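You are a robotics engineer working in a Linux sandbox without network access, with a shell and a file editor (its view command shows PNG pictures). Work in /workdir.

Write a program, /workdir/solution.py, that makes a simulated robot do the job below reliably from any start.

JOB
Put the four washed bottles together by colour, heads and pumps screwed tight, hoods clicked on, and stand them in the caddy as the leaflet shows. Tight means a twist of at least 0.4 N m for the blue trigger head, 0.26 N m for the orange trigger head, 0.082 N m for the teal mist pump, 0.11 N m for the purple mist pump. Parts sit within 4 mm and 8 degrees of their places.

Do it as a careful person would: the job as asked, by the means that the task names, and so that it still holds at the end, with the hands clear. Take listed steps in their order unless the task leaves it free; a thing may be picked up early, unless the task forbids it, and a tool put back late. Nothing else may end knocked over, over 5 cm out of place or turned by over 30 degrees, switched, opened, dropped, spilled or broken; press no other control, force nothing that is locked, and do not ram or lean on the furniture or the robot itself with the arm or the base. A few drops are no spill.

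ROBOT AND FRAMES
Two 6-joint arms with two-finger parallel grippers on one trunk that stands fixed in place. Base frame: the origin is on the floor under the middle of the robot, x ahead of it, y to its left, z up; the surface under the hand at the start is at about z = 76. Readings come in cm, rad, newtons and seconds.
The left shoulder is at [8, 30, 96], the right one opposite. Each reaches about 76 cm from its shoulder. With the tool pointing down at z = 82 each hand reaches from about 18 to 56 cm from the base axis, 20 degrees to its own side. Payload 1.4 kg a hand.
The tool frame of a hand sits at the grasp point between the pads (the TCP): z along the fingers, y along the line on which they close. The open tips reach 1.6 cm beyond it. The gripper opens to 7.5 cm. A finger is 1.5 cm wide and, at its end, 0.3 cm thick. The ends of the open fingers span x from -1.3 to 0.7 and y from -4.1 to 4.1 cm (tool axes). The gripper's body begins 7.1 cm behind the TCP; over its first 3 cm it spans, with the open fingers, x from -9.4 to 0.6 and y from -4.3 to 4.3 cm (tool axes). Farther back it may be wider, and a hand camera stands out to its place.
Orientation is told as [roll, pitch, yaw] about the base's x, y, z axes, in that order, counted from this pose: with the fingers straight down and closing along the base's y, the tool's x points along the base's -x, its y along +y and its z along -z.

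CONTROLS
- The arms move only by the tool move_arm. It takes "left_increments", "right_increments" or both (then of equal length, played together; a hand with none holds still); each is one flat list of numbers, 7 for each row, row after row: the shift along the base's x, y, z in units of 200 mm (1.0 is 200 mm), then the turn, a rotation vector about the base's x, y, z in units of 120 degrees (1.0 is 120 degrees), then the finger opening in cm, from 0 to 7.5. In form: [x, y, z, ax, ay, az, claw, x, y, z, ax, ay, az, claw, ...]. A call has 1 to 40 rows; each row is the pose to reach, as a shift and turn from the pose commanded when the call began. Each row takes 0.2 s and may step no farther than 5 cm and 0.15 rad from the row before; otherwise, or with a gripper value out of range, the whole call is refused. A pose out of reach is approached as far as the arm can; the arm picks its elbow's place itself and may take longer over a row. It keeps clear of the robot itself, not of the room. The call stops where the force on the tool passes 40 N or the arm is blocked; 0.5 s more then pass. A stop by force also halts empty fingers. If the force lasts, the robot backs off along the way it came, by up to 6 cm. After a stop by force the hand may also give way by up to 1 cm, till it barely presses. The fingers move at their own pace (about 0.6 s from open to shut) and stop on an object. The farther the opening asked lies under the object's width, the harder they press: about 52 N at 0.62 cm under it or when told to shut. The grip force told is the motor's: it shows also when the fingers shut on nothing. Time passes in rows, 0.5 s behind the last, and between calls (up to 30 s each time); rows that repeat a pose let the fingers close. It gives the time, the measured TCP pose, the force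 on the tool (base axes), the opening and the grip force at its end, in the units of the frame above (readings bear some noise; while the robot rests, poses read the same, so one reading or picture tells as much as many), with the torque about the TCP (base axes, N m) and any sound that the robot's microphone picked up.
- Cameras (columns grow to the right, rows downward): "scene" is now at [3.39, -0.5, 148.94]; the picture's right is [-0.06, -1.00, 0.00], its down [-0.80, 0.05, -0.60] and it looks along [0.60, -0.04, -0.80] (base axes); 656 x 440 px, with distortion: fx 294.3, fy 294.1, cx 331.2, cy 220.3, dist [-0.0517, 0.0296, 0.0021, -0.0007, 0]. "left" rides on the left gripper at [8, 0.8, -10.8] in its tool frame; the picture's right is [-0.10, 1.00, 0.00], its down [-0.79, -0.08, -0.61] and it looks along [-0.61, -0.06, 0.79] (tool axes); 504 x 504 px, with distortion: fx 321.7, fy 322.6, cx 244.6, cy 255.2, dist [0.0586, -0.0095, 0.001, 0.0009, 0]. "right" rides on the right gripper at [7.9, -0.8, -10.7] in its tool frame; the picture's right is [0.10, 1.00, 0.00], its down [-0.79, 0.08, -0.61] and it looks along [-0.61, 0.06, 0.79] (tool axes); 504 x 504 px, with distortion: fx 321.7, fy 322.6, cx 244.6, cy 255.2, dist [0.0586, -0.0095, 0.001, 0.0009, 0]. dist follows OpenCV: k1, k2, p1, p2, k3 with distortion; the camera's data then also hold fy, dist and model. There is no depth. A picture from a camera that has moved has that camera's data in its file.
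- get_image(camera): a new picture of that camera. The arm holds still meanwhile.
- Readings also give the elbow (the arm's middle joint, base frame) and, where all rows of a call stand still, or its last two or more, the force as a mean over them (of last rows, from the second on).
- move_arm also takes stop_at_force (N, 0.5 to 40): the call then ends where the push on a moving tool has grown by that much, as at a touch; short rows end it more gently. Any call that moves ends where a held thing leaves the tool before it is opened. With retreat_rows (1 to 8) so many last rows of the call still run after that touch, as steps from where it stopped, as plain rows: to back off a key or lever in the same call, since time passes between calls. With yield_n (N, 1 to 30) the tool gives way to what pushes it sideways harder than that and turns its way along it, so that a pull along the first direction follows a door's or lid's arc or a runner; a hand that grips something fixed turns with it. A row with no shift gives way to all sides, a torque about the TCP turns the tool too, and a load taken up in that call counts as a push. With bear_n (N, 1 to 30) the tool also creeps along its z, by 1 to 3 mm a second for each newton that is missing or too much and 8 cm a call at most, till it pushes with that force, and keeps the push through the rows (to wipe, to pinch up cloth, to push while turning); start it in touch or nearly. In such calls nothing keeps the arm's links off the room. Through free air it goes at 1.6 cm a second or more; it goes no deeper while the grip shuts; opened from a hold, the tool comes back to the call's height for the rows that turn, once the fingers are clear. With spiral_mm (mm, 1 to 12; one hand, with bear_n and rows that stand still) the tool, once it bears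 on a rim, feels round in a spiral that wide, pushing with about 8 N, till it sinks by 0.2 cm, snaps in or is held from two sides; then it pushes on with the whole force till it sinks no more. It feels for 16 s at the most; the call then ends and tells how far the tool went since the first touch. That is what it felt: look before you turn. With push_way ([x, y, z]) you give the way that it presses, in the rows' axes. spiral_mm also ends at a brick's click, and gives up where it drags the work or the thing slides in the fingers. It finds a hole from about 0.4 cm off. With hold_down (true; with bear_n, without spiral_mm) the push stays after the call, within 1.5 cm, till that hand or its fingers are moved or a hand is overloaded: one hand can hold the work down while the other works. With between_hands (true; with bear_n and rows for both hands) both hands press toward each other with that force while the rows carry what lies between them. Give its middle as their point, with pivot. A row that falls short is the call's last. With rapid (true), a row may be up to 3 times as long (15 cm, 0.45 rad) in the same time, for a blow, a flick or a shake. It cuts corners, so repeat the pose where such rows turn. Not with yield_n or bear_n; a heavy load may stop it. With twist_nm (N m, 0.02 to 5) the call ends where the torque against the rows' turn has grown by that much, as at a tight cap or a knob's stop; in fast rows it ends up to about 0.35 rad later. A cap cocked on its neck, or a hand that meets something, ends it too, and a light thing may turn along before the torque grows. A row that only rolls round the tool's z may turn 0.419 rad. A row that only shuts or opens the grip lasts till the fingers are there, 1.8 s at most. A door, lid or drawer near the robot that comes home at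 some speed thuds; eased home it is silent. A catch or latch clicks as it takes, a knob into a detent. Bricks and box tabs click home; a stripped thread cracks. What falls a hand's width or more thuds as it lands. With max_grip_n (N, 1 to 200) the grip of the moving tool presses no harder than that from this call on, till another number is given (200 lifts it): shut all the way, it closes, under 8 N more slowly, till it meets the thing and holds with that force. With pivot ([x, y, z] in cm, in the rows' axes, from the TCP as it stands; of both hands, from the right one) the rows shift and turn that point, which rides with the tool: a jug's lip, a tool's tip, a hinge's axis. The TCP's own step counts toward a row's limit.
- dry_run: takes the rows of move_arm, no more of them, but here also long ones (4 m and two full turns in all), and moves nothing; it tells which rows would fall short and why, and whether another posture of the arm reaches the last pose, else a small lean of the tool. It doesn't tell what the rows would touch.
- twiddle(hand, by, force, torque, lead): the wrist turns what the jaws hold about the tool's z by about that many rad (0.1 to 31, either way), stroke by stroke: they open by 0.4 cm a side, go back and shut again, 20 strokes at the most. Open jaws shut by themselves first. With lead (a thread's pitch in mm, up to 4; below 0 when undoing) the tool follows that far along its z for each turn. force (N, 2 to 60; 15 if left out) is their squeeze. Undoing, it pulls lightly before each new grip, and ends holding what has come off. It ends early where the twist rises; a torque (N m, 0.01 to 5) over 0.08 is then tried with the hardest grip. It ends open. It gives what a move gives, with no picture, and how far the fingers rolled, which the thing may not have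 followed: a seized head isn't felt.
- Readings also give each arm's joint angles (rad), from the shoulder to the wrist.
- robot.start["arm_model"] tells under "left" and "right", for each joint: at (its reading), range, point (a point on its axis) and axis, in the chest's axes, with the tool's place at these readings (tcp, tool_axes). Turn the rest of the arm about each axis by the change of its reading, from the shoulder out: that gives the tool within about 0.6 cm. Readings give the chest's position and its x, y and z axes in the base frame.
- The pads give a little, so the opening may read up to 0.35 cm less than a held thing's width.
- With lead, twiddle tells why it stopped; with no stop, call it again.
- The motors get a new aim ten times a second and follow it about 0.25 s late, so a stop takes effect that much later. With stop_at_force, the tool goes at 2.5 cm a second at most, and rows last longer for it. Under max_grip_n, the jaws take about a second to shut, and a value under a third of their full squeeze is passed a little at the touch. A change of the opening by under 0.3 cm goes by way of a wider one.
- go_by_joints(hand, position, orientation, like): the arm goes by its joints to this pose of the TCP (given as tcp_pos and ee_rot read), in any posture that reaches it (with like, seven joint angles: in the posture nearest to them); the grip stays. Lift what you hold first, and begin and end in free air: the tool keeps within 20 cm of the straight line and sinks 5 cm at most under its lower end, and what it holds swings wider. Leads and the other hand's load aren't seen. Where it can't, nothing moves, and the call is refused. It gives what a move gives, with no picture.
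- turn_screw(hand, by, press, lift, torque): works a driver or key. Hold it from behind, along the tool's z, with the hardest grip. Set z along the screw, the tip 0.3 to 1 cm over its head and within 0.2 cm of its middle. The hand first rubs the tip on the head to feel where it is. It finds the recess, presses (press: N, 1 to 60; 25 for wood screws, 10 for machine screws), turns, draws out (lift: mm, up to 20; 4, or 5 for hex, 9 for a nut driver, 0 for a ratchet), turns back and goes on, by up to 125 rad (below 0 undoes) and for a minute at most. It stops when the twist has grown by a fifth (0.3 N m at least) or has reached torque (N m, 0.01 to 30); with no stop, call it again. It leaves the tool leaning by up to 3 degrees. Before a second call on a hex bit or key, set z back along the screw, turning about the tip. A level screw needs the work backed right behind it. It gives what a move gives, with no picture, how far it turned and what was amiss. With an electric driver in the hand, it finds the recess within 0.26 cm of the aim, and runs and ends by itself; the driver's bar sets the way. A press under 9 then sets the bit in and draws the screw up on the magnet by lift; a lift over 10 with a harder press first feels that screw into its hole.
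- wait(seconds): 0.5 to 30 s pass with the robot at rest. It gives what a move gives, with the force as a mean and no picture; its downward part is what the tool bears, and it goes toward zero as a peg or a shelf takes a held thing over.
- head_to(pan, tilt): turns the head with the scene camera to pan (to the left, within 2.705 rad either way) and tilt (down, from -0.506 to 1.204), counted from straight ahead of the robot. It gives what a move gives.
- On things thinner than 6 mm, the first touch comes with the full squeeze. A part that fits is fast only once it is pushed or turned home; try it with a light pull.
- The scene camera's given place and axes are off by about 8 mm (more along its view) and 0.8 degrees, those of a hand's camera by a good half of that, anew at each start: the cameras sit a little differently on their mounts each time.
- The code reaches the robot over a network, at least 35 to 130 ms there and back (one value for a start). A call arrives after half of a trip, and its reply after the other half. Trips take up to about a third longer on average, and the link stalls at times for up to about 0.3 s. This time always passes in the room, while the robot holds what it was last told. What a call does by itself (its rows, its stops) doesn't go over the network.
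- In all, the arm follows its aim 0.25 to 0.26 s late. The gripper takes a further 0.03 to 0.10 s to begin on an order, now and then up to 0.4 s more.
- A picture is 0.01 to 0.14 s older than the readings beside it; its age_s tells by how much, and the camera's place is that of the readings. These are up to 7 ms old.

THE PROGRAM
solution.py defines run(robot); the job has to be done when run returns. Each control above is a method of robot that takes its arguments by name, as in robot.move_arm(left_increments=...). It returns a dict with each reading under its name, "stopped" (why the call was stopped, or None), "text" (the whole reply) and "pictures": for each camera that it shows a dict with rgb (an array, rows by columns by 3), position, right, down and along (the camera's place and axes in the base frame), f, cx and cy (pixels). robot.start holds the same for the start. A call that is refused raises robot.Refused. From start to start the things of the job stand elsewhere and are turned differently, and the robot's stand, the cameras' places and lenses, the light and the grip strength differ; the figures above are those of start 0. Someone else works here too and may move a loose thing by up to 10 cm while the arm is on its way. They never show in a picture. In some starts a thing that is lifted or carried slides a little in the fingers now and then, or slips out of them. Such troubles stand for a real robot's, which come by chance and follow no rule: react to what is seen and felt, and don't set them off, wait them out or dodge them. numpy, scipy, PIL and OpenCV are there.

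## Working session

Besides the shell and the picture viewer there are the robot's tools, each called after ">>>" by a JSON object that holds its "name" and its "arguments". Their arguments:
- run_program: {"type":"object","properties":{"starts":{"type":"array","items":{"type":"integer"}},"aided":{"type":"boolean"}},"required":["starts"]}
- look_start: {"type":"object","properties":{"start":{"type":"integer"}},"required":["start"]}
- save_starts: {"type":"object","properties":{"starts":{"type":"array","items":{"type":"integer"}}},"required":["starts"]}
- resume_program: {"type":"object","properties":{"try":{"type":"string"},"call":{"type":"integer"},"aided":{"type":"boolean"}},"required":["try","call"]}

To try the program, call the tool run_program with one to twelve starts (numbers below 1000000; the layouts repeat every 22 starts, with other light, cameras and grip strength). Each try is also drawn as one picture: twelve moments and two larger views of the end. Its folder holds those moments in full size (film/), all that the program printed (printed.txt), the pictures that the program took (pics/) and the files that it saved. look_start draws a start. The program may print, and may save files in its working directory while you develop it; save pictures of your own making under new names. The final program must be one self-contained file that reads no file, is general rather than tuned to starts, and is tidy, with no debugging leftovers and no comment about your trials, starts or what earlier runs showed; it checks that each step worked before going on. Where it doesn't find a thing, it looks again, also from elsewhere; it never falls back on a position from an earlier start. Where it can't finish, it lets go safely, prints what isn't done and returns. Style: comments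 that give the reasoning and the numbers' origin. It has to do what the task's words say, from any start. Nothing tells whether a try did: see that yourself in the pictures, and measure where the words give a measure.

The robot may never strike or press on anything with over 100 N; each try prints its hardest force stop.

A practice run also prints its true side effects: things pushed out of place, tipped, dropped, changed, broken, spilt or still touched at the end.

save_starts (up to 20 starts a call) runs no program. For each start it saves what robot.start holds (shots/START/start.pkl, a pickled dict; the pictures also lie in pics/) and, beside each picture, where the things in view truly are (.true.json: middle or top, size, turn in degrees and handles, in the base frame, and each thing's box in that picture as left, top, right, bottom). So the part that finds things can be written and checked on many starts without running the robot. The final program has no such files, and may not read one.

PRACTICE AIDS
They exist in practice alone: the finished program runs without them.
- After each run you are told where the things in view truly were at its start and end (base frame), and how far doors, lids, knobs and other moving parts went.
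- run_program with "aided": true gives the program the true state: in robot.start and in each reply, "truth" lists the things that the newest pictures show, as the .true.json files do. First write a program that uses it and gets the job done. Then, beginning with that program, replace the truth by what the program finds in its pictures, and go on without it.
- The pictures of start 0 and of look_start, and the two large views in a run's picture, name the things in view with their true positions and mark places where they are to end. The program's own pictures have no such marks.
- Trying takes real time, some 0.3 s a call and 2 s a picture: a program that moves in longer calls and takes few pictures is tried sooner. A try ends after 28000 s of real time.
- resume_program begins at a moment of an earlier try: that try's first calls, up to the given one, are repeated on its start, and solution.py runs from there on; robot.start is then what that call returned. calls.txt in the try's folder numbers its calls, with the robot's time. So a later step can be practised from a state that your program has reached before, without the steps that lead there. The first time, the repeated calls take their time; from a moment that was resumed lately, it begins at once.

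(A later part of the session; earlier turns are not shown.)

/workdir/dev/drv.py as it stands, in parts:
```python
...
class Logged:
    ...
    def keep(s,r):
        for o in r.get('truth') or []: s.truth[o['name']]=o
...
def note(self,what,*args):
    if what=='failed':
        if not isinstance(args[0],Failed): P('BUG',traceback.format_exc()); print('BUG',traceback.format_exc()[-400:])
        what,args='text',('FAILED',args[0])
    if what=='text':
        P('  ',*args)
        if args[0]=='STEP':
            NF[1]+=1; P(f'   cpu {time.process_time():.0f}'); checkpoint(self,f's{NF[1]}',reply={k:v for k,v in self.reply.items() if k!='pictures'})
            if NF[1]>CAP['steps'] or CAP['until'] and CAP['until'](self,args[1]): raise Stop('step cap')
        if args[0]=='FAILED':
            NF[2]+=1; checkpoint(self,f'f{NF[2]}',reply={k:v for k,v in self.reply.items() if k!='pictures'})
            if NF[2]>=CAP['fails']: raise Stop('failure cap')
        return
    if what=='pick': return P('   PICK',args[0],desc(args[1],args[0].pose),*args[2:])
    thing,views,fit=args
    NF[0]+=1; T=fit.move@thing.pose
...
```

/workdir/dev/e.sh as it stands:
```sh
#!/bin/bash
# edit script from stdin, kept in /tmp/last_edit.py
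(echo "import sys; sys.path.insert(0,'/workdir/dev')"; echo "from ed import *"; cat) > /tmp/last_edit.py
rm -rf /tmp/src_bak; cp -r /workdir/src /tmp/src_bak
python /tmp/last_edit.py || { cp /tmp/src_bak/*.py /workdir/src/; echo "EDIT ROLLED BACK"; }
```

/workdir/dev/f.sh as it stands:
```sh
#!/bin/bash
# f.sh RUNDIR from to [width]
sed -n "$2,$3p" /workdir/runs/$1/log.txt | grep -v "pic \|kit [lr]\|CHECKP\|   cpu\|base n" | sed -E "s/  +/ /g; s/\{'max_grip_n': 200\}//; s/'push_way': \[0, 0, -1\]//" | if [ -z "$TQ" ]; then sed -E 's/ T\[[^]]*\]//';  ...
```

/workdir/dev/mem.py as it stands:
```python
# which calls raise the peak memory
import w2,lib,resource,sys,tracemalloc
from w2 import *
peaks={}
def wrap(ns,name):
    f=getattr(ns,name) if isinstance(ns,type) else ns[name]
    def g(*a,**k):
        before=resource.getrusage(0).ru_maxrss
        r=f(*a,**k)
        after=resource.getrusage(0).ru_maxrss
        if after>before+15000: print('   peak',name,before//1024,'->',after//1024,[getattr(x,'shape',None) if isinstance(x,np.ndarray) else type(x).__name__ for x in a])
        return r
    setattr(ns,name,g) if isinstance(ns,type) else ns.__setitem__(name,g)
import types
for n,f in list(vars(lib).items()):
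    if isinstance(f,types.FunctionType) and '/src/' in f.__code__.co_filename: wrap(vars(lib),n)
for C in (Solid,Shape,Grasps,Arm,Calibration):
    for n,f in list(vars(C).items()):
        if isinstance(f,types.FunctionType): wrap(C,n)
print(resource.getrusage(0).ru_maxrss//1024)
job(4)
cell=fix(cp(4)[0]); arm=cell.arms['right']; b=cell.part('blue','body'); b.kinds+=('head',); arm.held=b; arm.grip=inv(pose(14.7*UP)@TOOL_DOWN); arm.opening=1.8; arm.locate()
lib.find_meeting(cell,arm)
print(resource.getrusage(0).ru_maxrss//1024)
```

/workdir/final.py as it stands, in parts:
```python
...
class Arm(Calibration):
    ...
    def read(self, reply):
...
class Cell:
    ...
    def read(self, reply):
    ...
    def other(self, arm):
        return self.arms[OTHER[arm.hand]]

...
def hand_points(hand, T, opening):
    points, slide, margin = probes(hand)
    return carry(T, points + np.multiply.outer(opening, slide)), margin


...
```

```bash
cd /workdir; sed -n 200,400p src/g_plan.py; grep -n "hand_points" src/*.py
```

```text
    the bench there and at some pose of the goal. A grasp's lean is the angle between the fingers
    and the way down the axis."""

    def __init__(self, shape, T, count, goal=None, handles=None):
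        usable = [h for h in shape.handles if (handles is None or h[0] in handles) and (goal is None or goal.allows(h[0]))]
        chosen = RNG.integers(len(usable), size=count)
        what, low, high, self.width = (np.array(column)[chosen] for column in zip(*usable))
        frame = np.where((what == 'nozzle')[:, None, None], NOZZLE, HOME)
        self.opening = np.minimum(self.width + RNG.choice([0.6, 0.9, 1.4, 2.2], count), FULL_OPEN)
        z, way, up = RNG.uniform(low, high), RNG.choice([-1, 1], count), (T[2, :3] @ frame[:, :3, :3]).T
        # On a lying handle the fingers close about level and come from above.
        turn, lean = np.where(abs(up[2]) < 0.7, [
            np.arctan2(up[1], up[0]) + RNG.normal(size=count) * RNG.choice([0.06, 0.4], count),
            np.arccos(up[2].clip(-1, 1)) + RNG.uniform(-1.4, 1.4, count)
        ], [RNG.uniform(0, 2 * np.pi, count),
            RNG.uniform(0, 2, count) * (RNG.random(count) > 0.04) + (np.pi - 2) * (up[2] < 0)])
        turn += (what == 'tube') * RNG.normal(0, 0.6, count)  # a tube stands off the mat
        turn = np.where(np.isin(what, ('shroud', 'nozzle')), np.round(turn / np.pi) * np.pi, turn)  # flat sides
        lean = lean * (goal is None or not goal.from_above)
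        contact = np.c_[RNG.uniform(-0.7, 0.1, count) * abs(np.sin(lean)), np.zeros(count), RNG.uniform(-1.2, 0.9, count)]
        self.tool = (frame @ pose(np.outer(z, UP)) @ spin(2, turn) @ spin(1, lean) @ spin(2, np.pi * (way < 0))
                     @ TOOL_DOWN @ pose(-contact))
        # Few grasps on a low thing clear the bench by chance, so the pads slide up till they do.
        for rest in [T] + ([goal.poses[RNG.integers(len(goal.poses), size=count)]] if goal else []):
            placed = rest @ self.tool
            short = np.clip(RNG.uniform(0.22, 0.45, count) - above_bench(placed, self.opening), 0, 3)
            self.tool = self.tool @ pose(short[:, None] * placed[:, 2, :3] * [1, 0, 1])
        # A round handle touches a pad along a line. The longer that is, the less the thing can
        # swivel; the deeper inside the pad, the less a small error matters.
        on_handle = inv(frame) @ self.tool
        line = np.float32(on_handle[:, 2, 3:] + np.linspace(-2.4, 2.4, 25))
        x, ahead = (line * np.float32(row[:, 2:3]) + np.float32(row[:, 3:]) for row in inv(on_handle).swapaxes(0, 1)[[0, 2]])
        depth = reduce(np.minimum, (1.4 - ahead, 0.7 - x, 0.77 * (x + 0.6) + 0.64 * (1.4 - ahead), x + 1.9, ahead + 2.6))
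        depth[(line < low[:, None]) | (line > high[:, None])] = 0
        length, depth = 0.2 * (depth > 0.1).sum(1), depth.max(1)
        self.merit = (0.6 * np.minimum(length, 2.2) + 2.5 * np.minimum(depth, 0.7)
                      - (what == 'neck') - (what == 'tube') * (1.5 - 0.2 * z) - 0.5 * (what == 'nozzle'))
        self.what, self.twists = what, (lean == 0) & np.isin(what, ('collar', 'hood') if shape.round else 'shroud')
        self.keep((length > 0.7) & (depth > 0.35))
        # The camera must neither touch the thing nor be blinded by it.
        off_camera = shape.gap(HOME, at(self.tool, MOUNT['left'][:3, 3] * [1, 0, 1]), 5)
        self.merit -= 5 - off_camera
        self.keep(off_camera > 3.2)

    def keep(self, which):
        for name, column in vars(self).items():
            setattr(self, name, column[which])

    def fits(self, hand, shape, i):
        """How far the open fingers stay from the rest of the thing on their way in; below zero
        if they would hit it, or shut on anything but the handle."""
        def least(T, opening):
            points, margin = hand_points(hand, T, opening)
            return (gaps(points, [(shape, HOME)], 1.5, False) - margin / 2).min(-1)
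        found = np.min([least(backed(self.tool[i], back), self.opening[i]) for back in (0, 1.2, 2.8)], 0)
        shut = np.minimum(*(least(backed(self.tool[i], back), self.width[i] + 0.2) for back in (0, -0.25)))
        return np.where(shut < -0.03, -1, found)


def backed(T, by):
    return T @ pose([0, 0, -by])


def lift_needed(cell, thing, T):
    """How far a thing at pose T has to rise to come free, or None if something is over it."""
    if thing.kinds[0] in TUBE and T[2, 2] > 0.9 and T[2, 3] > 83:
        return TUBE[thing.kinds[0]] + 0.9  # it hangs by its tube in a rack or a neck
    if thing.kinds[0] == 'body' and in_caddy(T):
        return 5.0
    skin = carry(T, thing.shape.skin(0.4))
    rising = gaps(skin + np.arange(0, 13, 0.4)[:, None, None] * UP, cell.scenery(thing), 1, False)
    # It may brush along what it touches now, and a light touch on the way only nudges it.
    if (rising >= np.minimum(rising[0] - 0.1, 0)).all():
        return 3.0


def reachable(arm, T, opening, lift):
    """Leeway of the arm at tool poses T, backed off from them and lifted; -1 if the hand would
    meet the bench or the robot's own plate."""
    found = np.where(above_bench(T, opening) > 0.2, 9.0, -1)
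    for other in (lambda A: A, lambda A: backed(A, BACK), lambda A: shifted(A, lift * UP)):
        i = np.flatnonzero(found > 0.03)
        poses = other(T[i])
        x, _, z = np.moveaxis(extremes(inv(arm.base) @ poses, opening[i]), -1, 0)
        off_plate = ((x > PLATE[0] + 0.3) | (z > PLATE[1] + 0.3)).all(-1)
        found[i] = np.where(off_plate, np.minimum(found[i], leeway(arm.posture(poses))), -1)
    return found


def room(arm, T, opening, width, lift, obstacles):
    """Clearance of the open hand coming in to T, and of the shut one as it lifts."""
    found = np.full(len(T), 2.0)
    stages = [(backed(T, back), opening) for back in (0, 1.5, 3, BACK)]
    stages += [(shifted(T, by * UP), width) for by in np.linspace(0, lift, int(lift / 1.6) + 2)[1:]]
    for poses, jaws in stages:
        i = np.flatnonzero(found > 0.1)
        if len(i):
            found[i] = np.minimum(found[i], clearance(arm, arm.posture(poses[i]), jaws[i], obstacles))
    return found


def comfort(arm, T, leeways, gap):
    """The merit of tool poses. Across the body the readings err most, and a camera that looks
    upward sees no furniture to put that right."""
    across = -SIDE[arm.hand] * (inv(arm.base) @ T)[..., 1, 3]
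    return (5 * np.minimum(leeways, 0.3) + 4 * np.minimum(gap, 0.4) + 0.7 * np.minimum(gap, 1)
            - 0.07 * np.maximum(across, 0) - 1.5 * ramp((T @ arm.mount)[..., 2, 2], -0.55, 0.1))


class Pick:
    """One way to take a thing, and perhaps to put it somewhere."""

    def __init__(self, arm, grasps, i, lift, merit):
        self.arm, self.lift, self.merit, self.goal = arm, lift, merit, None
        for name in ('tool', 'width', 'opening', 'what', 'twists'):
            setattr(self, name, getattr(grasps, name)[i])


def batches(order, size=120, most=2400):
    return [order[k:k + size] for k in range(0, min(len(order), most), size)]


def find_picks(arm, shape, T, lift, obstacles, grasps, wanted=60):
    """The best grasps that can take a shape from pose T."""
    if not len(grasps.tool):
        return []
    tools, picks = T @ grasps.tool, []
    leeways = reachable(arm, tools, grasps.opening, lift)
    hopes = grasps.merit + comfort(arm, tools, leeways, above_bench(tools, grasps.opening))
    order = np.argsort(-hopes - RNG.uniform(0, 1, len(tools)))
    for i in batches(order[leeways[order] > 0.06]):
        i = i[clearance(arm, arm.posture(tools[i]), grasps.opening[i], obstacles) > 0.1]
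        if len(i):
            gap = grasps.fits(arm.hand, shape, i)
            i, gap = i[gap > 0.15], gap[gap > 0.15]
        if len(i):
            gap = np.minimum(gap, room(arm, tools[i], grasps.opening[i], grasps.width[i], lift, obstacles))
            merits = grasps.merit[i] + comfort(arm, tools[i], leeways[i], gap)
            picks += [Pick(arm, grasps, k, lift, merit) for k, merit in zip(i[gap > 0.15], merits[gap > 0.15])]
        if len(picks) >= wanted:
            break
    return sorted(picks, key=lambda p: -p.merit)


class Goal:
    """Poses at any of which a thing may be set down from drop cm above, with a merit for each. The
    work there may need the fingers straight from above, or gain by a grasp that can twist. For a
    mere stopover any handle will do."""

    def __init__(self, poses, drop, merits=0.0, from_above=False, twisting=0.0, stopover=False):
        self.poses, self.drop = poses.reshape(-1, 4, 4), drop
        self.merits = np.zeros(len(self.poses)) + merits
        self.from_above, self.twisting, self.stopover = from_above, twisting, stopover

    def allows(self, handle):
        return self.stopover or handle not in MAKESHIFT


def turned(T, count=24):
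    """The poses T, each turned about its own z in even steps."""
    return (T.reshape(-1, 1, 4, 4) @ spin(2, np.arange(count) * 2 * np.pi / count)).reshape(-1, 4, 4)


def find_places(picks, goal, obstacles, least=1.0):
    """For each of one arm's picks, the best pose of the goal that it can set the thing at, and that
    one's merit. least scales the margins that are asked for."""
    arm = picks[0].arm
    tools, openings, widths = (np.array([getattr(p, name) for p in picks]) for name in ('tool', 'opening', 'width'))
    T = (goal.poses[None] @ tools[:, None]).reshape(-1, 4, 4)
    grasp, place = np.divmod(np.arange(len(T)), len(goal.poses))
    leeways = reachable(arm, T, openings[grasp], goal.drop)
    order = np.argsort(-(comfort(arm, T, leeways, 0) + goal.merits[place] + RNG.uniform(0, 1, len(T))))
    best, merits = np.zeros(len(tools), int), np.full(len(tools), -np.inf)
    for k, i in enumerate(batches(order[leeways[order] > 0.11 * least])):
        if k > 5 and merits.max() > -np.inf:
            break
        for j, gap in zip(i, room(arm, T[i], openings[grasp[i]], widths[grasp[i]], goal.drop, obstacles)):
            merit = comfort(arm, T[j], leeways[j], gap) + goal.merits[place[j]]
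            if gap > 0.2 * least and merit > merits[grasp[j]]:
                best[grasp[j]], merits[grasp[j]] = place[j], merit
    return goal.poses[best], merits


def serving(arm, grasps, poses, lift):
    """For each of some poses of a thing and each grasp, the arm's leeway there."""
    T = (poses[:, None] @ grasps.tool).reshape(-1, 4, 4)
    return reachable(arm, T, np.tile(grasps.opening, len(poses)), lift).reshape(len(poses), -1)


def keep_serving(arm, grasps, goal, obstacles):
    """Grasps that reach none of a sample of the goal's poses are not worth a closer look."""
    grasps.keep(np.arange(min(len(grasps.tool), 90000 // min(len(goal.poses), 24))))
    if len(grasps.tool):
        some = goal.poses[RNG.permutation(len(goal.poses))[:90000 // len(grasps.tool)]]
        there = serving(arm, grasps, some, goal.drop).max(0)
        grasps.merit += 3 * np.minimum(there, 0.3) + goal.twisting * grasps.twists
        grasps.keep(there > 0.1)
    if len(goal.poses) == 1 and len(grasps.tool):
        grasps.keep(clearance(arm, arm.posture(goal.poses[0] @ grasps.tool), grasps.opening, obstacles) > 0.15)


src/g_plan.py:19:def hand_points(hand, T, opening):
src/g_plan.py:48:    points, margin = hand_points(arm.hand, T, opening)
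src/g_plan.py:252:            points, margin = hand_points(hand, T, opening)
src/j_screw.py:189:        x, y, z = np.moveaxis(hand_points(other.hand, grasps.tool, grasps.width)[0], -1, 0)
```

```bash
cd /workdir; bash dev/e.sh <<'EOF'
sub('j_screw','''        x, y, z = np.moveaxis(hand_points(other.hand, grasps.tool, grasps.width)[0], -1, 0)
        grasps.keep(np.hypot((np.hypot(x, y) - 4.6).clip(0), (SEAT['head'] - z).clip(0)).min(1) > 2)
''','''        hands = (hand_points(other.hand, tool, width)[0].T for tool, width in zip(grasps.tool, grasps.width))
        grasps.keep(np.array([np.hypot((np.hypot(x, y) - 4.6).clip(0), (SEAT['head'] - z).clip(0)).min() > 2
                              for x, y, z in hands]))
''')
EOF
sed -i "s/P(f'   cpu {time.process_time():.0f}')/P(f'   cpu {time.process_time():.0f} MB {__import__(\"resource\").getrusage(0).ru_maxrss\/\/1024}')/" dev/drv.py; grep -n "MB" dev/drv.py | cut -c1-160; cd dev; timeout 550 python mem.py 2>&1 | tail -3; cat > mem2.py <<'EOF'
import resource,sys
from w5 import *
print(open('w5.py').read()[:1500])
EOF
sed -n 1,60p w5.py
```

```text
37:            NF[1]+=1; P(f'   cpu {time.process_time():.0f} MB {__import__("resource").getrusage(0).ru_maxrss//1024}'); checkpoint(self,f's{NF[1]}',reply={k:v
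76:        import resource; P('cpu',time.process_time()-t,'MB',resource.getrusage(resource.RUSAGE_SELF).ru_maxrss//1024)
   orange head  right collar m6.7 op+0.6 z0.6 | tilt16 az126 p[-11.5 -31.6  78.8] lw0.60 -> tilt88 az96 p[-13.8  31.7  88.1] lw0.65 3.0s
   orange bottle  right shroud m5.6 op+2.2 z13.9 | tilt68 az15 p[-13.3  32.2  90.5] lw0.26 -> tilt68 az90 p[ 0.  -9.6 91.3] lw0.27 0.8s
241
# offline: free every thing that has no route
from w1 import *
import lib
def fix(cell):
    for t in cell.things: t.missing=False
    for a in cell.arms.values(): a.pick=a.refuge=None; a.q=PARKED.copy(); a.locate()
    cell.wary=False; cell.heard=''
    return cell
class Done(Exception): pass
T0=[0]
def fake_draw(cell,thing,pick,way):
    print('   DRAW',desc(pick,thing.pose),'way',[(T[:3,3]-(thing.pose@pick.tool)[:3,3]).round(1).tolist()+[round(np.degrees(norm(rotvec(T[:3,:3]@(thing.pose@pick.tool)[:3,:3].T))))] for T in way],f'{time.time()-T0[0]:.0f}s'); raise Done
def fake_push(cell,thing,arm,T,stroke,out):
    d=out@inv(thing.pose)
    print('   PUSH',arm.hand,'tip',at(T,[0,0,1.4]).round(1),'z',T[:3,2],'stroke',stroke[:2].round(1),'->',at(out,thing.shape.centre).round(1),f'turn{np.degrees(np.arctan2(d[1,0],d[0,0])):.0f}',f'{time.time()-T0[0]:.0f}s')
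    thing.pose=out
lib.draw_out,lib.push=fake_draw,fake_push
def finish(cell,c):
    b=cell.part(c,'body')
    for t in [t for t in cell.things if t.colour==c and t is not b]: b.kinds+=t.kinds; cell.things.remove(t)
    b.tight=True; b.pose=place_in_caddy(b)
def upto(s,colour):
    cell=fix(cp(int(s))[0])
    for c in CLOSURE:
        if c[0]==colour[0]: return cell
        finish(cell,c)
def free(cell,t,s):
    for k in range(7):
        T0[0]=time.time()
        lift=lift_needed(cell,t,t.pose)
        if lift and find_transfer(cell,t,lift,stopovers(cell,t)):
            if k: print('   free')
            break
        if not k: print(s,t,t.middle.round(1),t.pose[:3,2],flush=True)
        try: work_free(cell,t)
        except Done: break
        except Failed as e: print('   FAILED',e,f'{time.time()-T0[0]:.0f}s'); break
if __name__=='__main__':
  for a in sys.argv[1:]:
    s,*cs=a.split(':')
    for c in CLOSURE:
        if cs and c[0] not in cs[0]: continue
        cell=upto(s,c)
        for t in cell.things:
            if t.colour==c and not t.standing: free(cell,t,s)
```

>>> {"name": "run_program", "arguments": {"starts": [89,90,93,94,95,96,100,107], "aided": false}}

```text
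start 89: the program ran to its end; ended at 1127 s after 606 calls; force stops 0; side effects: none; picture: runs/033_start89/film.png
truly, at the start (base frame, cm): blue sprayer body middle [52.9, 12.9, 82.4], turned -35.0 degrees; teal mister body middle [60.9, 7.1, 81.0], turned 124.0 degrees; purple mister body middle [60.3, -1.1, 81.0], turned -74.0 degrees; orange sprayer body middle [37.2, -1.2, 82.4], turned 164.0 degrees; blue trigger head middle [52.1, -35.9, 79.0], turned 92.0 degrees; orange trigger head middle [54.5, -55.5, 82.5], turned -90.0 degrees; teal mist pump middle [45.5, -35.0, 82.6], turned -90.0 degrees; purple mist pump middle [45.5, -42.0, 82.6], turned -90.0 degrees; teal spray hood middle [41.4, -30.8, 77.8], turned 85.0 degrees; purple spray hood middle [34.4, -40.0, 77.8], turned 83.0 degrees; blue gym shorts middle [50.7, 57.9, 79.5], its own corners (two of the hem, then the upper outer ends) [[51.9, 62.2, 76.1], [40.3, 61.5, 76.1], [39.1, 50.6, 76.5], [53.7, 48.1, 76.2]], the middle of its top edge [43.3, 55.3, 76.2], 18% lying open
truly, at the end (base frame, cm): blue sprayer body middle [36.6, -31.5, 82.4], turned -31.0 degrees; teal mister body middle [49.5, -12.3, 81.8], turned 115.0 degrees; purple mister body middle [49.4, -17.7, 81.8], turned 110.0 degrees; orange sprayer body middle [37.2, -1.2, 82.4], turned 164.0 degrees; blue trigger head middle [36.5, -32.1, 85.6], turned 81.0 degrees; orange trigger head middle [54.5, -55.5, 82.5], turned -90.0 degrees; teal mist pump middle [49.5, -12.3, 83.3], turned -142.0 degrees; purple mist pump middle [49.4, -17.7, 83.3], turned 133.0 degrees; teal spray hood middle [49.5, -12.3, 87.7], turned 8.0 degrees; purple spray hood middle [49.4, -17.7, 87.7], turned -159.0 degrees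; brown work mat middle [47.5, -15.0, 81.3], turned -90.0 degrees; bottle caddy middle [49.5, -15.0, 78.4], turned -90.0 degrees; right bench drawer middle [49.8, -54.0, 63.3], slid to 0.0 (shut 0.0, open 31.0); bottle leaflet middle [73.5, -30.0, 89.3], turned -90.0 degrees
truly, parts that move: left bench drawer slides from 0 (shut) to 310 (open) mm: 0 at the start, 0 to 0 on the way, 0 at the end; right bench drawer slides from 0 (shut) to 310 (open) mm: 0 at the start, 0 to 0 on the way, 0 at the end
the fingers missed the purple hood; trying again
no clear way for the left arm; trying again
no clear way for the left arm; trying again
no clear way for the left arm; trying again
no clear way for the left arm; trying again
no clear way for the left arm; trying again
no clear way for the left arm; trying again
no clear way for the left arm; trying again
no clear way for the left arm; trying again
no clear way for the left arm; trying again
no clear way for the left arm; trying again
no clear way for the left arm; trying again
dev stop: failure cap

start 90: the program ran to its end; ended at 477 s after 258 calls; force stops 0; side effects: sb teal is still touched; picture: runs/033_start90/film.png
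truly, at the start (base frame, cm): blue sprayer body middle [54.4, 29.4, 82.4], turned -47.0 degrees; teal mister body middle [63.4, 2.7, 77.8], turned -95.0 degrees; purple mister body middle [28.0, 7.1, 81.0], turned -159.0 degrees; orange sprayer body middle [45.1, 15.2, 82.4], turned -109.0 degrees; blue trigger head middle [54.3, -20.6, 78.8], turned 171.0 degrees; orange trigger head middle [52.1, -34.2, 79.3], turned -77.0 degrees; teal mist pump middle [40.5, -25.0, 82.6], turned -90.0 degrees; purple mist pump middle [40.5, -32.0, 82.6], turned -90.0 degrees; teal spray hood middle [25.8, -27.4, 77.2], turned -159.0 degrees; purple spray hood middle [33.5, -33.2, 77.8], turned 128.0 degrees; brown work mat middle [42.5, -5.0, 81.3], turned -90.0 degrees; bottle caddy middle [44.5, -5.0, 78.4], turned -90.0 degrees; blue gym shorts middle [45.7, 67.9, 79.5], its own corners (two of the hem, then the upper outer ends) [[46.9, 72.2, 76.1], [35.3, 71.5, 76.1], [34.1, 60.6, 76.5], [48.7, 58.1, 76.2]], the middle of its top edge [38.3, 65.3, 76.2], 18% lying open; bottle leaflet middle [68.5, -20.0, 89.3], turned -90.0 degrees; right bench drawer middle [44.8, -44.0, 63.3], slid to 0.0 (shut 0.0, open 31.0); sponge middle [65.0, 48.0, 77.6]
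truly, at the end (base frame, cm): blue sprayer body middle [54.4, 29.4, 82.4], turned -47.0 degrees; teal mister body middle [32.5, -6.8, 82.5], turned -75.0 degrees; purple mister body middle [28.0, 7.1, 81.0], turned -159.0 degrees; orange sprayer body middle [45.1, 15.2, 82.4], turned -109.0 degrees; blue trigger head middle [54.3, -20.6, 78.8], turned 171.0 degrees; orange trigger head middle [52.1, -34.2, 79.3], turned -78.0 degrees; teal mist pump middle [40.5, -25.0, 82.6], turned -90.0 degrees; purple mist pump middle [40.5, -32.0, 82.6], turned -90.0 degrees; teal spray hood middle [25.8, -27.4, 77.2], turned -159.0 degrees; purple spray hood middle [33.5, -33.2, 77.8], turned 128.0 degrees; brown work mat middle [42.5, -5.0, 81.3], turned -90.0 degrees; bottle caddy middle [44.5, -5.0, 78.4], turned -90.0 degrees; left bench drawer middle [44.8, 18.0, 63.3], slid to 0.0 (shut 0.0, open 31.0); blue gym shorts middle [45.7, 67.9, 79.5], its own corners (two of the hem, then the upper outer ends) [[46.9, 72.2, 76.1], [35.3, 71.5, 76.1], [34.1, 60.6, 76.5], [48.7, 58.1, 76.2]], the middle of its top edge [38.3, 65.3, 76.2], 18% lying open; bottle leaflet middle [68.5, -20.0, 89.3], turned -90.0 degrees; right bench drawer middle [44.8, -44.0, 63.3], slid to 0.0 (shut 0.0, open 31.0)
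truly, parts that move: right bench drawer slides from 0 (shut) to 310 (open) mm: 0 at the start, 0 to 0 on the way, 0 at the end; left bench drawer slides from 0 (shut) to 310 (open) mm: 0 at the start, 0 to 0 on the way, 0 at the end
the right hand met something: out of reach; trying again
the right hand met something: out of reach; trying again
the right hand met something: out of reach; trying again
the right hand met something: out of reach; trying again
the right hand met something: out of reach; trying again
the right hand met something: out of reach; trying again
the right hand met something: out of reach; trying again
the right hand met something: out of reach; trying again
the right hand met something: out of reach; trying again
the right hand met something: out of reach; trying again
the right hand met something: out of reach; trying again
the right hand met something: out of reach; trying again
dev stop: failure cap

start 93: the program ran to its end; ended at 1520 s after 812 calls; force stops 0; side effects: none; picture: runs/033_start93/film.png
truly, at the start (base frame, cm): blue sprayer body middle [35.9, 3.1, 82.4], turned -50.0 degrees; teal mister body middle [45.6, 15.4, 81.0], turned -90.0 degrees; purple mister body middle [47.6, 38.3, 80.4], turned 108.0 degrees; orange sprayer body middle [73.7, 16.8, 78.5], turned 79.0 degrees; blue trigger head middle [53.2, -28.9, 79.0], turned -144.0 degrees; orange trigger head middle [55.4, -37.0, 84.7], turned 0.0 degrees; teal mist pump middle [45.5, -25.0, 82.6], turned -90.0 degrees; purple mist pump middle [45.5, -32.0, 82.6], turned -90.0 degrees; teal spray hood middle [41.1, -17.1, 77.8], turned -73.0 degrees; purple spray hood middle [37.2, -32.6, 77.8], turned 26.0 degrees; blue gym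 shorts middle [50.7, 67.9, 79.5], its own corners (two of the hem, then the upper outer ends) [[51.9, 72.2, 76.1], [40.3, 71.5, 76.1], [39.1, 60.6, 76.5], [53.7, 58.1, 76.2]], the middle of its top edge [43.3, 65.3, 76.2], 18% lying open; right bench drawer middle [49.8, -44.0, 63.3], slid to 0.0 (shut 0.0, open 31.0)
truly, at the end (base frame, cm): blue sprayer body middle [49.4, 5.1, 83.2], turned -87.0 degrees; teal mister body middle [49.5, -2.3, 81.8], turned 54.0 degrees; purple mister body middle [49.5, -7.9, 81.8], turned -69.0 degrees; orange sprayer body middle [49.6, -15.2, 83.2], turned 37.0 degrees; blue trigger head middle [49.4, 5.7, 85.8], turned -89.0 degrees; orange trigger head middle [49.6, -14.6, 85.8], turned -90.0 degrees; teal mist pump middle [49.5, -2.3, 83.3], turned -138.0 degrees; purple mist pump middle [49.5, -7.9, 83.3], turned 114.0 degrees; teal spray hood middle [49.5, -2.3, 87.7], turned 10.0 degrees; purple spray hood middle [49.5, -7.9, 87.7], turned 175.0 degrees; blue gym shorts middle [50.7, 67.9, 79.5], its own corners (two of the hem, then the upper outer ends) [[51.9, 72.2, 76.1], [40.3, 71.5, 76.1], [39.1, 60.6, 76.5], [53.7, 58.1, 76.2]], the middle of its top edge [43.3, 65.3, 76.2], 18% lying open
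truly, parts that move: right bench drawer slides from 0 (shut) to 310 (open) mm: 0 at the start, 0 to 0 on the way, 0 at the end; left bench drawer slides from 0 (shut) to 310 (open) mm: 0 at the start, 0 to 0 on the way, 0 at the end; kitchen scale tare button slides from 0 (shut) to 2 (open) mm: -0 at the start, -0 to -0 on the way, -0 at the end
the blue head slipped in the fingers; trying again
the orange body lies otherwise than it seemed; trying again
All four bottles stand finished in the caddy.

start 94: the program ran to its end; ended at 1481 s after 826 calls; force stops 0; side effects: none; picture: runs/033_start94/film.png
truly, at the start (base frame, cm): blue sprayer body middle [58.9, 12.7, 82.4], turned -79.0 degrees; teal mister body middle [33.6, 2.7, 81.0], turned 139.0 degrees; purple mister body middle [45.5, 16.3, 81.0], turned 38.0 degrees; orange sprayer body middle [45.5, 26.3, 82.4], turned -165.0 degrees; blue trigger head middle [52.7, -32.9, 79.0], turned -80.0 degrees; orange trigger head middle [52.4, -42.8, 79.0], turned 173.0 degrees; teal mist pump middle [45.5, -30.0, 82.6], turned -90.0 degrees; purple mist pump middle [45.5, -37.0, 82.6], turned -90.0 degrees; teal spray hood middle [39.6, -30.0, 77.8], turned 87.0 degrees; purple spray hood middle [30.4, -34.8, 77.2], turned -90.0 degrees; blue gym shorts middle [50.7, 62.9, 79.5], its own corners (two of the hem, then the upper outer ends) [[51.9, 67.2, 76.1], [40.3, 66.5, 76.1], [39.1, 55.6, 76.5], [53.7, 53.1, 76.2]], the middle of its top edge [43.3, 60.3, 76.2], 18% lying open
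truly, at the end (base frame, cm): blue sprayer body middle [49.5, 0.1, 83.2], turned -89.0 degrees; teal mister body middle [49.5, -7.2, 81.8], turned 74.0 degrees; purple mister body middle [49.5, -12.9, 81.8], turned 71.0 degrees; orange sprayer body middle [49.5, -20.3, 83.2], turned -19.0 degrees; blue trigger head middle [49.5, 0.7, 85.8], turned -90.0 degrees; orange trigger head middle [49.5, -19.7, 85.8], turned -88.0 degrees; teal mist pump middle [49.5, -7.2, 83.3], turned -51.0 degrees; purple mist pump middle [49.5, -12.9, 83.3], turned -66.0 degrees; teal spray hood middle [49.5, -7.2, 87.7], turned 165.0 degrees; purple spray hood middle [49.5, -12.9, 87.7], turned 153.0 degrees; blue gym shorts middle [50.7, 62.9, 79.5], its own corners (two of the hem, then the upper outer ends) [[51.9, 67.2, 76.1], [40.3, 66.5, 76.1], [39.1, 55.6, 76.5], [53.7, 53.1, 76.2]], the middle of its top edge [43.3, 60.3, 76.2], 18% lying open
truly, parts that move: left bench drawer slides from 0 (shut) to 310 (open) mm: 0 at the start, 0 to 0 on the way, 0 at the end; right bench drawer slides from 0 (shut) to 310 (open) mm: 0 at the start, 0 to 0 on the way, 0 at the end; kitchen scale tare button slides from 0 (shut) to 2 (open) mm: -0 at the start, -0 to -0 on the way, -0 at the end
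All four bottles stand finished in the caddy.

start 95: the program ran to its end; ended at 1406 s after 779 calls; force stops 0; side effects: none; picture: runs/033_start95/film.png
truly, at the start (base frame, cm): blue sprayer body middle [35.1, 9.4, 82.4], turned 174.0 degrees; teal mister body middle [39.0, -23.0, 81.0], turned -4.0 degrees; purple mister body middle [59.6, 3.6, 81.0], turned 32.0 degrees; orange sprayer body middle [37.6, -2.5, 82.4], turned 85.0 degrees; blue trigger head middle [52.7, -31.5, 79.0], turned 7.0 degrees; orange trigger head middle [52.5, -46.2, 78.9], turned -20.0 degrees; teal mist pump middle [45.5, -30.0, 82.6], turned -90.0 degrees; purple mist pump middle [45.5, -37.0, 82.6], turned -90.0 degrees; teal spray hood middle [33.7, -29.0, 77.8], turned 101.0 degrees; purple spray hood middle [34.2, -38.0, 77.8], turned 87.0 degrees; bottle caddy middle [49.5, -10.0, 78.4], turned -90.0 degrees; brown work mat middle [47.5, -10.0, 81.3], turned -90.0 degrees; left bench drawer middle [49.8, 13.0, 63.3], slid to 0.0 (shut 0.0, open 31.0)
truly, at the end (base frame, cm): blue sprayer body middle [49.4, 0.2, 83.2], turned 156.0 degrees; teal mister body middle [49.5, -7.3, 81.8], turned -18.0 degrees; purple mister body middle [49.6, -12.9, 81.8], turned -71.0 degrees; orange sprayer body middle [49.5, -20.3, 83.2], turned 93.0 degrees; blue trigger head middle [49.4, 0.9, 85.8], turned -91.0 degrees; orange trigger head middle [49.5, -19.7, 85.8], turned -91.0 degrees; teal mist pump middle [49.5, -7.3, 83.3], turned 164.0 degrees; purple mist pump middle [49.6, -12.9, 83.3], turned 0.0 degrees; teal spray hood middle [49.5, -7.3, 87.7], turned -32.0 degrees; purple spray hood middle [49.6, -12.9, 87.7], turned -14.0 degrees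; blue gym shorts middle [50.7, 62.9, 79.5], its own corners (two of the hem, then the upper outer ends) [[51.9, 67.2, 76.1], [40.3, 66.5, 76.1], [39.1, 55.6, 76.5], [53.7, 53.1, 76.2]], the middle of its top edge [43.3, 60.3, 76.2], 18% lying open
truly, parts that move: left bench drawer slides from 0 (shut) to 310 (open) mm: 0 at the start, 0 to 0 on the way, 0 at the end; right bench drawer slides from 0 (shut) to 310 (open) mm: 0 at the start, 0 to 0 on the way, 0 at the end; kitchen scale tare button slides from 0 (shut) to 2 (open) mm: -0 at the start, -0 to -0 on the way, -0 at the end
the orange head lies otherwise than it seemed; trying again
All four bottles stand finished in the caddy.

start 96: the program ran to its end; ended at 1570 s after 865 calls; force stops 0; side effects: none; picture: runs/033_start96/film.png
truly, at the start (base frame, cm): blue sprayer body middle [66.3, 25.8, 82.4], turned -81.0 degrees; teal mister body middle [64.8, 5.1, 81.0], turned 147.0 degrees; purple mister body middle [43.6, 7.1, 81.0], turned -132.0 degrees; orange sprayer body middle [49.8, 32.7, 82.4], turned 106.0 degrees; blue trigger head middle [57.0, -28.9, 79.0], turned -97.0 degrees; orange trigger head middle [50.6, -46.7, 77.8], turned -150.0 degrees; teal mist pump middle [50.4, -25.0, 82.7], turned -90.0 degrees; purple mist pump middle [50.5, -32.1, 82.6], turned -90.0 degrees; teal spray hood middle [39.5, -20.4, 77.8], turned -27.0 degrees; purple spray hood middle [38.2, -33.8, 77.8], turned -114.0 degrees; blue gym shorts middle [55.7, 67.9, 79.5], its own corners (two of the hem, then the upper outer ends) [[56.9, 72.2, 76.1], [45.3, 71.5, 76.1], [44.1, 60.6, 76.5], [58.7, 58.1, 76.2]], the middle of its top edge [48.3, 65.3, 76.2], 18% lying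 open
truly, at the end (base frame, cm): blue sprayer body middle [54.6, 5.3, 83.2], turned -117.0 degrees; teal mister body middle [54.6, -2.3, 81.8], turned -150.0 degrees; purple mister body middle [54.6, -7.9, 81.8], turned 79.0 degrees; orange sprayer body middle [54.5, -15.1, 83.2], turned 17.0 degrees; blue trigger head middle [54.6, 5.9, 85.8], turned -90.0 degrees; orange trigger head middle [54.5, -14.5, 85.8], turned -89.0 degrees; teal mist pump middle [54.6, -2.3, 83.3], turned -71.0 degrees; purple mist pump middle [54.6, -7.9, 83.3], turned 97.0 degrees; teal spray hood middle [54.6, -2.3, 87.7], turned -44.0 degrees; purple spray hood middle [54.6, -7.9, 87.7], turned 10.0 degrees; blue gym shorts middle [55.7, 67.9, 79.5], its own corners (two of the hem, then the upper outer ends) [[56.9, 72.2, 76.1], [45.3, 71.5, 76.1], [44.1, 60.6, 76.5], [58.7, 58.1, 76.2]], the middle of its top edge [48.3, 65.3, 76.2], 18% lying open
truly, parts that move: left bench drawer slides from 0 (shut) to 310 (open) mm: 0 at the start, 0 to 0 on the way, 0 at the end; right bench drawer slides from 0 (shut) to 310 (open) mm: 0 at the start, 0 to 0 on the way, 0 at the end
the orange body slipped in the fingers; trying again
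All four bottles stand finished in the caddy.

start 100: the program ran to its end; ended at 1686 s after 870 calls; force stops 0; side effects: none; picture: runs/033_start100/film.png
truly, at the start (base frame, cm): blue sprayer body middle [40.6, 41.2, 82.4], turned 31.0 degrees; teal mister body middle [50.6, 42.3, 81.0], turned 169.0 degrees; purple mister body middle [73.2, 17.6, 77.6], turned -92.0 degrees; orange sprayer body middle [55.3, 52.2, 78.5], turned -171.0 degrees; blue trigger head middle [57.4, -18.6, 79.0], turned -83.0 degrees; orange trigger head middle [58.8, -32.4, 79.0], turned -101.0 degrees; teal mist pump middle [50.5, -15.0, 82.6], turned -90.0 degrees; purple mist pump middle [50.5, -22.0, 82.6], turned -90.0 degrees; teal spray hood middle [46.8, -14.0, 77.8], turned -94.0 degrees; purple spray hood middle [46.4, -27.5, 77.8], turned 9.0 degrees; bottle caddy middle [54.5, 5.0, 78.4], turned -90.0 degrees; brown work mat middle [52.5, 5.0, 81.3], turned -90.0 degrees
truly, at the end (base frame, cm): blue sprayer body middle [54.5, 15.1, 83.2], turned -159.0 degrees; teal mister body middle [54.4, 7.8, 81.8], turned 138.0 degrees; purple mister body middle [54.4, 2.2, 81.8], turned 112.0 degrees; orange sprayer body middle [54.6, -5.4, 83.2], turned -102.0 degrees; blue trigger head middle [54.6, 15.7, 85.8], turned -91.0 degrees; orange trigger head middle [54.6, -4.7, 85.8], turned -90.0 degrees; teal mist pump middle [54.4, 7.8, 83.3], turned -56.0 degrees; purple mist pump middle [54.4, 2.2, 83.3], turned 156.0 degrees; teal spray hood middle [54.4, 7.8, 87.7], turned 13.0 degrees; purple spray hood middle [54.4, 2.2, 87.7], turned -178.0 degrees
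truly, parts that move: left bench drawer slides from 0 (shut) to 310 (open) mm: 0 at the start, 0 to 0 on the way, 0 at the end; right bench drawer slides from 0 (shut) to 310 (open) mm: 0 at the start, 0 to 0 on the way, 0 at the end; kitchen scale tare button slides from 0 (shut) to 2 (open) mm: -0 at the start, -0 to -0 on the way, -0 at the end
the purple body slipped in the fingers; trying again
the orange head is not where it was; trying again
All four bottles stand finished in the caddy.

start 107: the program ran to its end; ended at 1368 s after 793 calls; force stops 0; side effects: none; picture: runs/033_start107/film.png
truly, at the start (base frame, cm): blue sprayer body middle [51.6, 20.4, 82.4], turned 36.0 degrees; teal mister body middle [42.8, 17.7, 81.0], turned 11.0 degrees; purple mister body middle [47.3, 0.2, 81.0], turned 0.0 degrees; orange sprayer body middle [38.8, -5.3, 82.4], turned 48.0 degrees; blue trigger head middle [60.4, -30.0, 84.7], turned 0.0 degrees; orange trigger head middle [56.3, -42.2, 79.0], turned 107.0 degrees; teal mist pump middle [50.5, -30.0, 82.6], turned -90.0 degrees; purple mist pump middle [50.5, -37.0, 82.6], turned -90.0 degrees; teal spray hood middle [43.6, -22.5, 77.8], turned 156.0 degrees; purple spray hood middle [43.8, -32.4, 77.8], turned 38.0 degrees; left bench drawer middle [54.8, 13.0, 63.3], slid to 0.0 (shut 0.0, open 31.0); blue gym shorts middle [55.7, 62.9, 79.5], its own corners (two of the hem, then the upper outer ends) [[56.9, 67.2, 76.1], [45.2, 66.5, 76.1], [44.0, 55.6, 76.5], [58.6, 53.1, 76.2]], the middle of its top edge [48.3, 60.3, 76.2], 18% lying open; right bench drawer middle [54.8, -49.0, 63.3], slid to 0.0 (shut 0.0, open 31.0); sponge middle [75.0, 43.0, 77.6]; bottle caddy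 middle [54.5, -10.0, 78.4], turned -90.0 degrees
truly, at the end (base frame, cm): blue sprayer body middle [54.7, 0.3, 83.2], turned 43.0 degrees; teal mister body middle [54.6, -7.0, 81.8], turned 120.0 degrees; purple mister body middle [54.7, -12.7, 81.8], turned -174.0 degrees; orange sprayer body middle [54.5, -20.3, 83.2], turned -43.0 degrees; blue trigger head middle [54.7, 0.9, 85.8], turned -91.0 degrees; orange trigger head middle [54.5, -19.7, 85.8], turned -90.0 degrees; teal mist pump middle [54.6, -7.0, 83.3], turned 35.0 degrees; purple mist pump middle [54.7, -12.7, 83.3], turned 7.0 degrees; teal spray hood middle [54.6, -7.0, 87.7], turned 169.0 degrees; purple spray hood middle [54.7, -12.7, 87.7], turned 51.0 degrees; blue gym shorts middle [55.7, 62.9, 79.5], its own corners (two of the hem, then the upper outer ends) [[56.9, 67.2, 76.1], [45.2, 66.5, 76.1], [44.0, 55.6, 76.5], [58.6, 53.1, 76.2]], the middle of its top edge [48.3, 60.3, 76.2], 18% lying open
truly, parts that move: left bench drawer slides from 0 (shut) to 310 (open) mm: 0 at the start, 0 to 0 on the way, 0 at the end; right bench drawer slides from 0 (shut) to 310 (open) mm: 0 at the start, 0 to 0 on the way, 0 at the end
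the teal hood is not where it was; trying again
All four bottles stand finished in the caddy.
```

```bash
cd /workdir; grep -h "^cpu" runs/033*/log.txt | tr '\n' ';'; echo; grep -n "STEP\|FAILED\|BUG\|PUSH\|PICK" runs/033_start90/log.txt | head -12 | cut -c1-190; L=$(grep -n FAILED runs/033_start90/log.txt | head -1 | cut -d: -f1); bash dev/f.sh 033_start90 $((L-22)) $((L+26)) 330
```

```text
cpu 192.194863196 MB 555;cpu 116.209112316 MB 673;cpu 250.460766287 MB 355;cpu 124.041654784 MB 574;cpu 166.304191299 MB 695;cpu 159.540370557 MB 367;cpu 152.35755997599998 MB 603;cpu 152.57104076899998 MB 765;
38:   STEP screw the teal pump on
50:   PUSH teal body left [13.52  7.33 78.31] [ 0.41 -0.46 -0.79] [4.1  4.38 0.  ] [17.66 11.55 77.9 ] [ 0.82 -0.57  0.01]
78:   PUSH teal body left [25.05  9.41 78.28] [ 0.65 -0.2  -0.73] [-2.71 -1.29  0.  ] [14.25 10.16 77.89] [ 0.91 -0.41  0.04]
107:   PUSH teal body left [14.84  6.37 78.44] [ 0.52  0.01 -0.85] [1.28 4.83 0.  ] [17.48 13.36 78.01] [ 0.61 -0.79 -0.02]
138:   PUSH teal body left [23.75 10.2  78.3 ] [ 0.66 -0.27 -0.7 ] [-2.    0.01  0.  ] [16.1  12.79 77.96] [ 0.68 -0.73 -0.01]
171:   PUSH teal body left [24.22  8.6  78.  ] [ 0.64  0.03 -0.76] [-2.95  0.53  0.  ] [14.91 13.68 77.96] [ 0.59 -0.81 -0.01]
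206:   PUSH teal body left [13.8   7.99 78.35] [ 0.52  0.01 -0.85] [0.35 1.97 0.  ] [14.57 13.02 77.93] [ 0.64 -0.77 -0.  ]
235:   PICK teal body left body m5.5 op+2.2 z1.4 | tilt45 az-57 p[18.1 12.2 78.3] lw0.30
278:   PICK teal body right body m9.6 op+2.2 z5.8 | tilt29 az101 p[-8.7 18.9 79. ] lw0.48 -> tilt61 az-26 p[-11.8  -5.4  82.4] lw0.33
306:   FAILED the right hand met something: out of reach
309:   STEP screw the teal pump on
323:   FAILED the right hand met something: out of reach
 fit31 teal body n110 sup0.96 d[ 0.11 -0.05 0.31] r[1.1 0.2 1. ] -> [-9.58 24.56 78.9 ] ax[ 0.17 -0.98 -0.02] 
 #177 t382.2 r n4 p[36.5, 11.65, 83.0] F[-1.6, -2.5, 0.5] o6.01/0.0 
 fit32 teal body n147 sup0.99 d[-0. -0.01 0.2 ] r[-0.4 -0.1 -0.4] -> [-9.55 24.55 78.78] ax[ 0.17 -0.99 -0.01] 
 #179 t383.5 r n2 p[36.25, 12.51, 82.15] F[-1.1, -1.4, 0.1] o6.01/0.0 
 #180 t384.5 r n2 p[36.12, 13.0, 81.29] F[0.5, 0.8, 0.9] o6.01/0.1 
 #181 t386.1 r n3 p[35.91, 14.12, 79.12] F[-1.7, -2.7, 1.5] o6.01/0.0 {'stop_at_force': 20} 
 #182 t387.6 r n1 p[35.96, 14.17, 79.09] F[-2.9, -2.0, 0.8] o3.58/51.7  
 #183 t389.4 r n4 p[35.9, 14.17, 81.92] F[0.2, 0.8, -1.8] o3.58/51.9 {'stop_at_force': 25} 
 fit33 teal body n146 sup0.98 d[-0.02 0.06 -0.04] r[ 0.2 0. -0.5] -> [-9.66 24.66 81.38] ax[ 0.16 -0.99 -0.01] 
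 #185 t395.5 r n26 p[32.82, -9.86, 86.51] F[1.5, -0.2, 1.7] o3.58/52.0 
 fit34 teal body n146 sup0.88 d[ 0.01 0.01 -0.03] r[0.3 0.2 0. ] -> [-11.68 -5.1 80.51] ax[-0. -0.02 1. ] 
 #187 t396.8 r n2 p[32.95, -10.11, 85.66] F[-0.2, 0.7, 0.4] o3.58/52.3 
 #188 t397.8 r n2 p[33.07, -10.17, 85.49] F[0.3, -0.3, 1.8] o3.58/51.9 
 #189 t398.8 r n2 p[33.08, -10.28, 85.55] F[-0.7, 1.4, -1.3] o3.58/51.6 
 #190 t399.8 r n2 p[33.05, -10.26, 85.53] F[-1.3, -0.1, 0.3] o3.58/52.0 
 #191 t401.3 r n3 p[33.06, -10.22, 83.85] F[-0.6, -0.1, 0.3] o3.58/51.8 {'stop_at_force': 20} ["right hand out of reach, approached as far as the arm can: row 3 (row 3: the arm would meet the robot's body; short by 0.6 cm and 0.0 rad)"] 
 FAILED the right hand met something: out of reach
 #192 t403.1 r n4 p[33.1, -10.18, 86.59] F[0.7, 2.8, -2.0] o3.58/52.2 {'stop_at_force': 25} 
 STEP screw the teal pump on
 #193 t404.5 r n3 p[33.25, -15.03, 86.26] F[0.5, 3.6, -2.5] o3.58/51.4 
 fit35 teal body n144 sup0.95 d[ 0.01 0. -0. ] r[-0. 0.1 -0. ] -> [-11.35 -10.31 80.32] ax[0. 0. 1.] 
 #195 t405.8 r n2 p[33.41, -15.2, 85.61] F[-0.6, 1.1, 0.8] o3.58/52.0 
 #196 t407.5 r n4 p[33.49, -15.24, 83.32] F[-0.6, 0.3, 1.1] o3.58/51.7 {'stop_at_force': 20} 
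 #197 t408.5 r n2 p[33.49, -15.24, 83.32] F[0.4, -0.4, 1.0] o3.58/51.8 
 #198 t409.5 r n2 p[33.49, -15.24, 83.32] F[-0.1, -0.4, 0.5] o3.58/52.3 
 #199 t410.5 r n2 p[33.49, -15.24, 83.32] F[-0.7, -0.2, 0.4] o3.58/52.4 
 #200 t411.5 r n2 p[33.49, -15.24, 83.32] F[-0.3, -0.9, 0.4] o3.58/51.6 
 #201 t412.3 r n2 p[33.49, -15.24, 83.32] F[0.2, -0.6, 1.0] o3.58/51.9 {'stop_at_force': 20} ["right hand out of reach, approached as far as the arm can: row 1 (row 1: the arm would meet the robot's body; short by 0.4 cm and 0.0 rad)"] 
 FAILED the right hand met something: out of reach
 #202 t414.1 r n4 p[33.35, -15.14, 86.01] F[-0.2, 0.3, -1.8] o3.58/52.3 {'stop_at_force': 25} 
 #203 t415.9 r n5 p[33.82, -5.98, 86.48] F[0.7, -2.2, 2.5] o3.58/52.1 
 fit36 teal body n146 sup0.97 d[ 0.01 -0.01 -0.07] r[-0. 0.1 -0. ] -> [-10.67 -1.31 80.43] ax[0. 0. 1.] 
 #205 t417.2 r n2 p[33.81, -5.87, 85.8] F[0.1, -3.9, 1.9] o3.58/51.8 
 #206 t418.2 r n2 p[33.75, -5.82, 85.72] F[1.0, -1.5, 0.9] o3.58/52.1 
 #207 t419.8 r n4 p[33.75, -5.82, 83.73] F[0.2, -1.8, 0.4] o3.58/51.5 {'stop_at_force': 20} ["right hand out of reach, approached as far as the arm can: row 4 (row 4: the arm would meet the robot's body; short by 0.5 cm and 0.0 rad)"] 
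```

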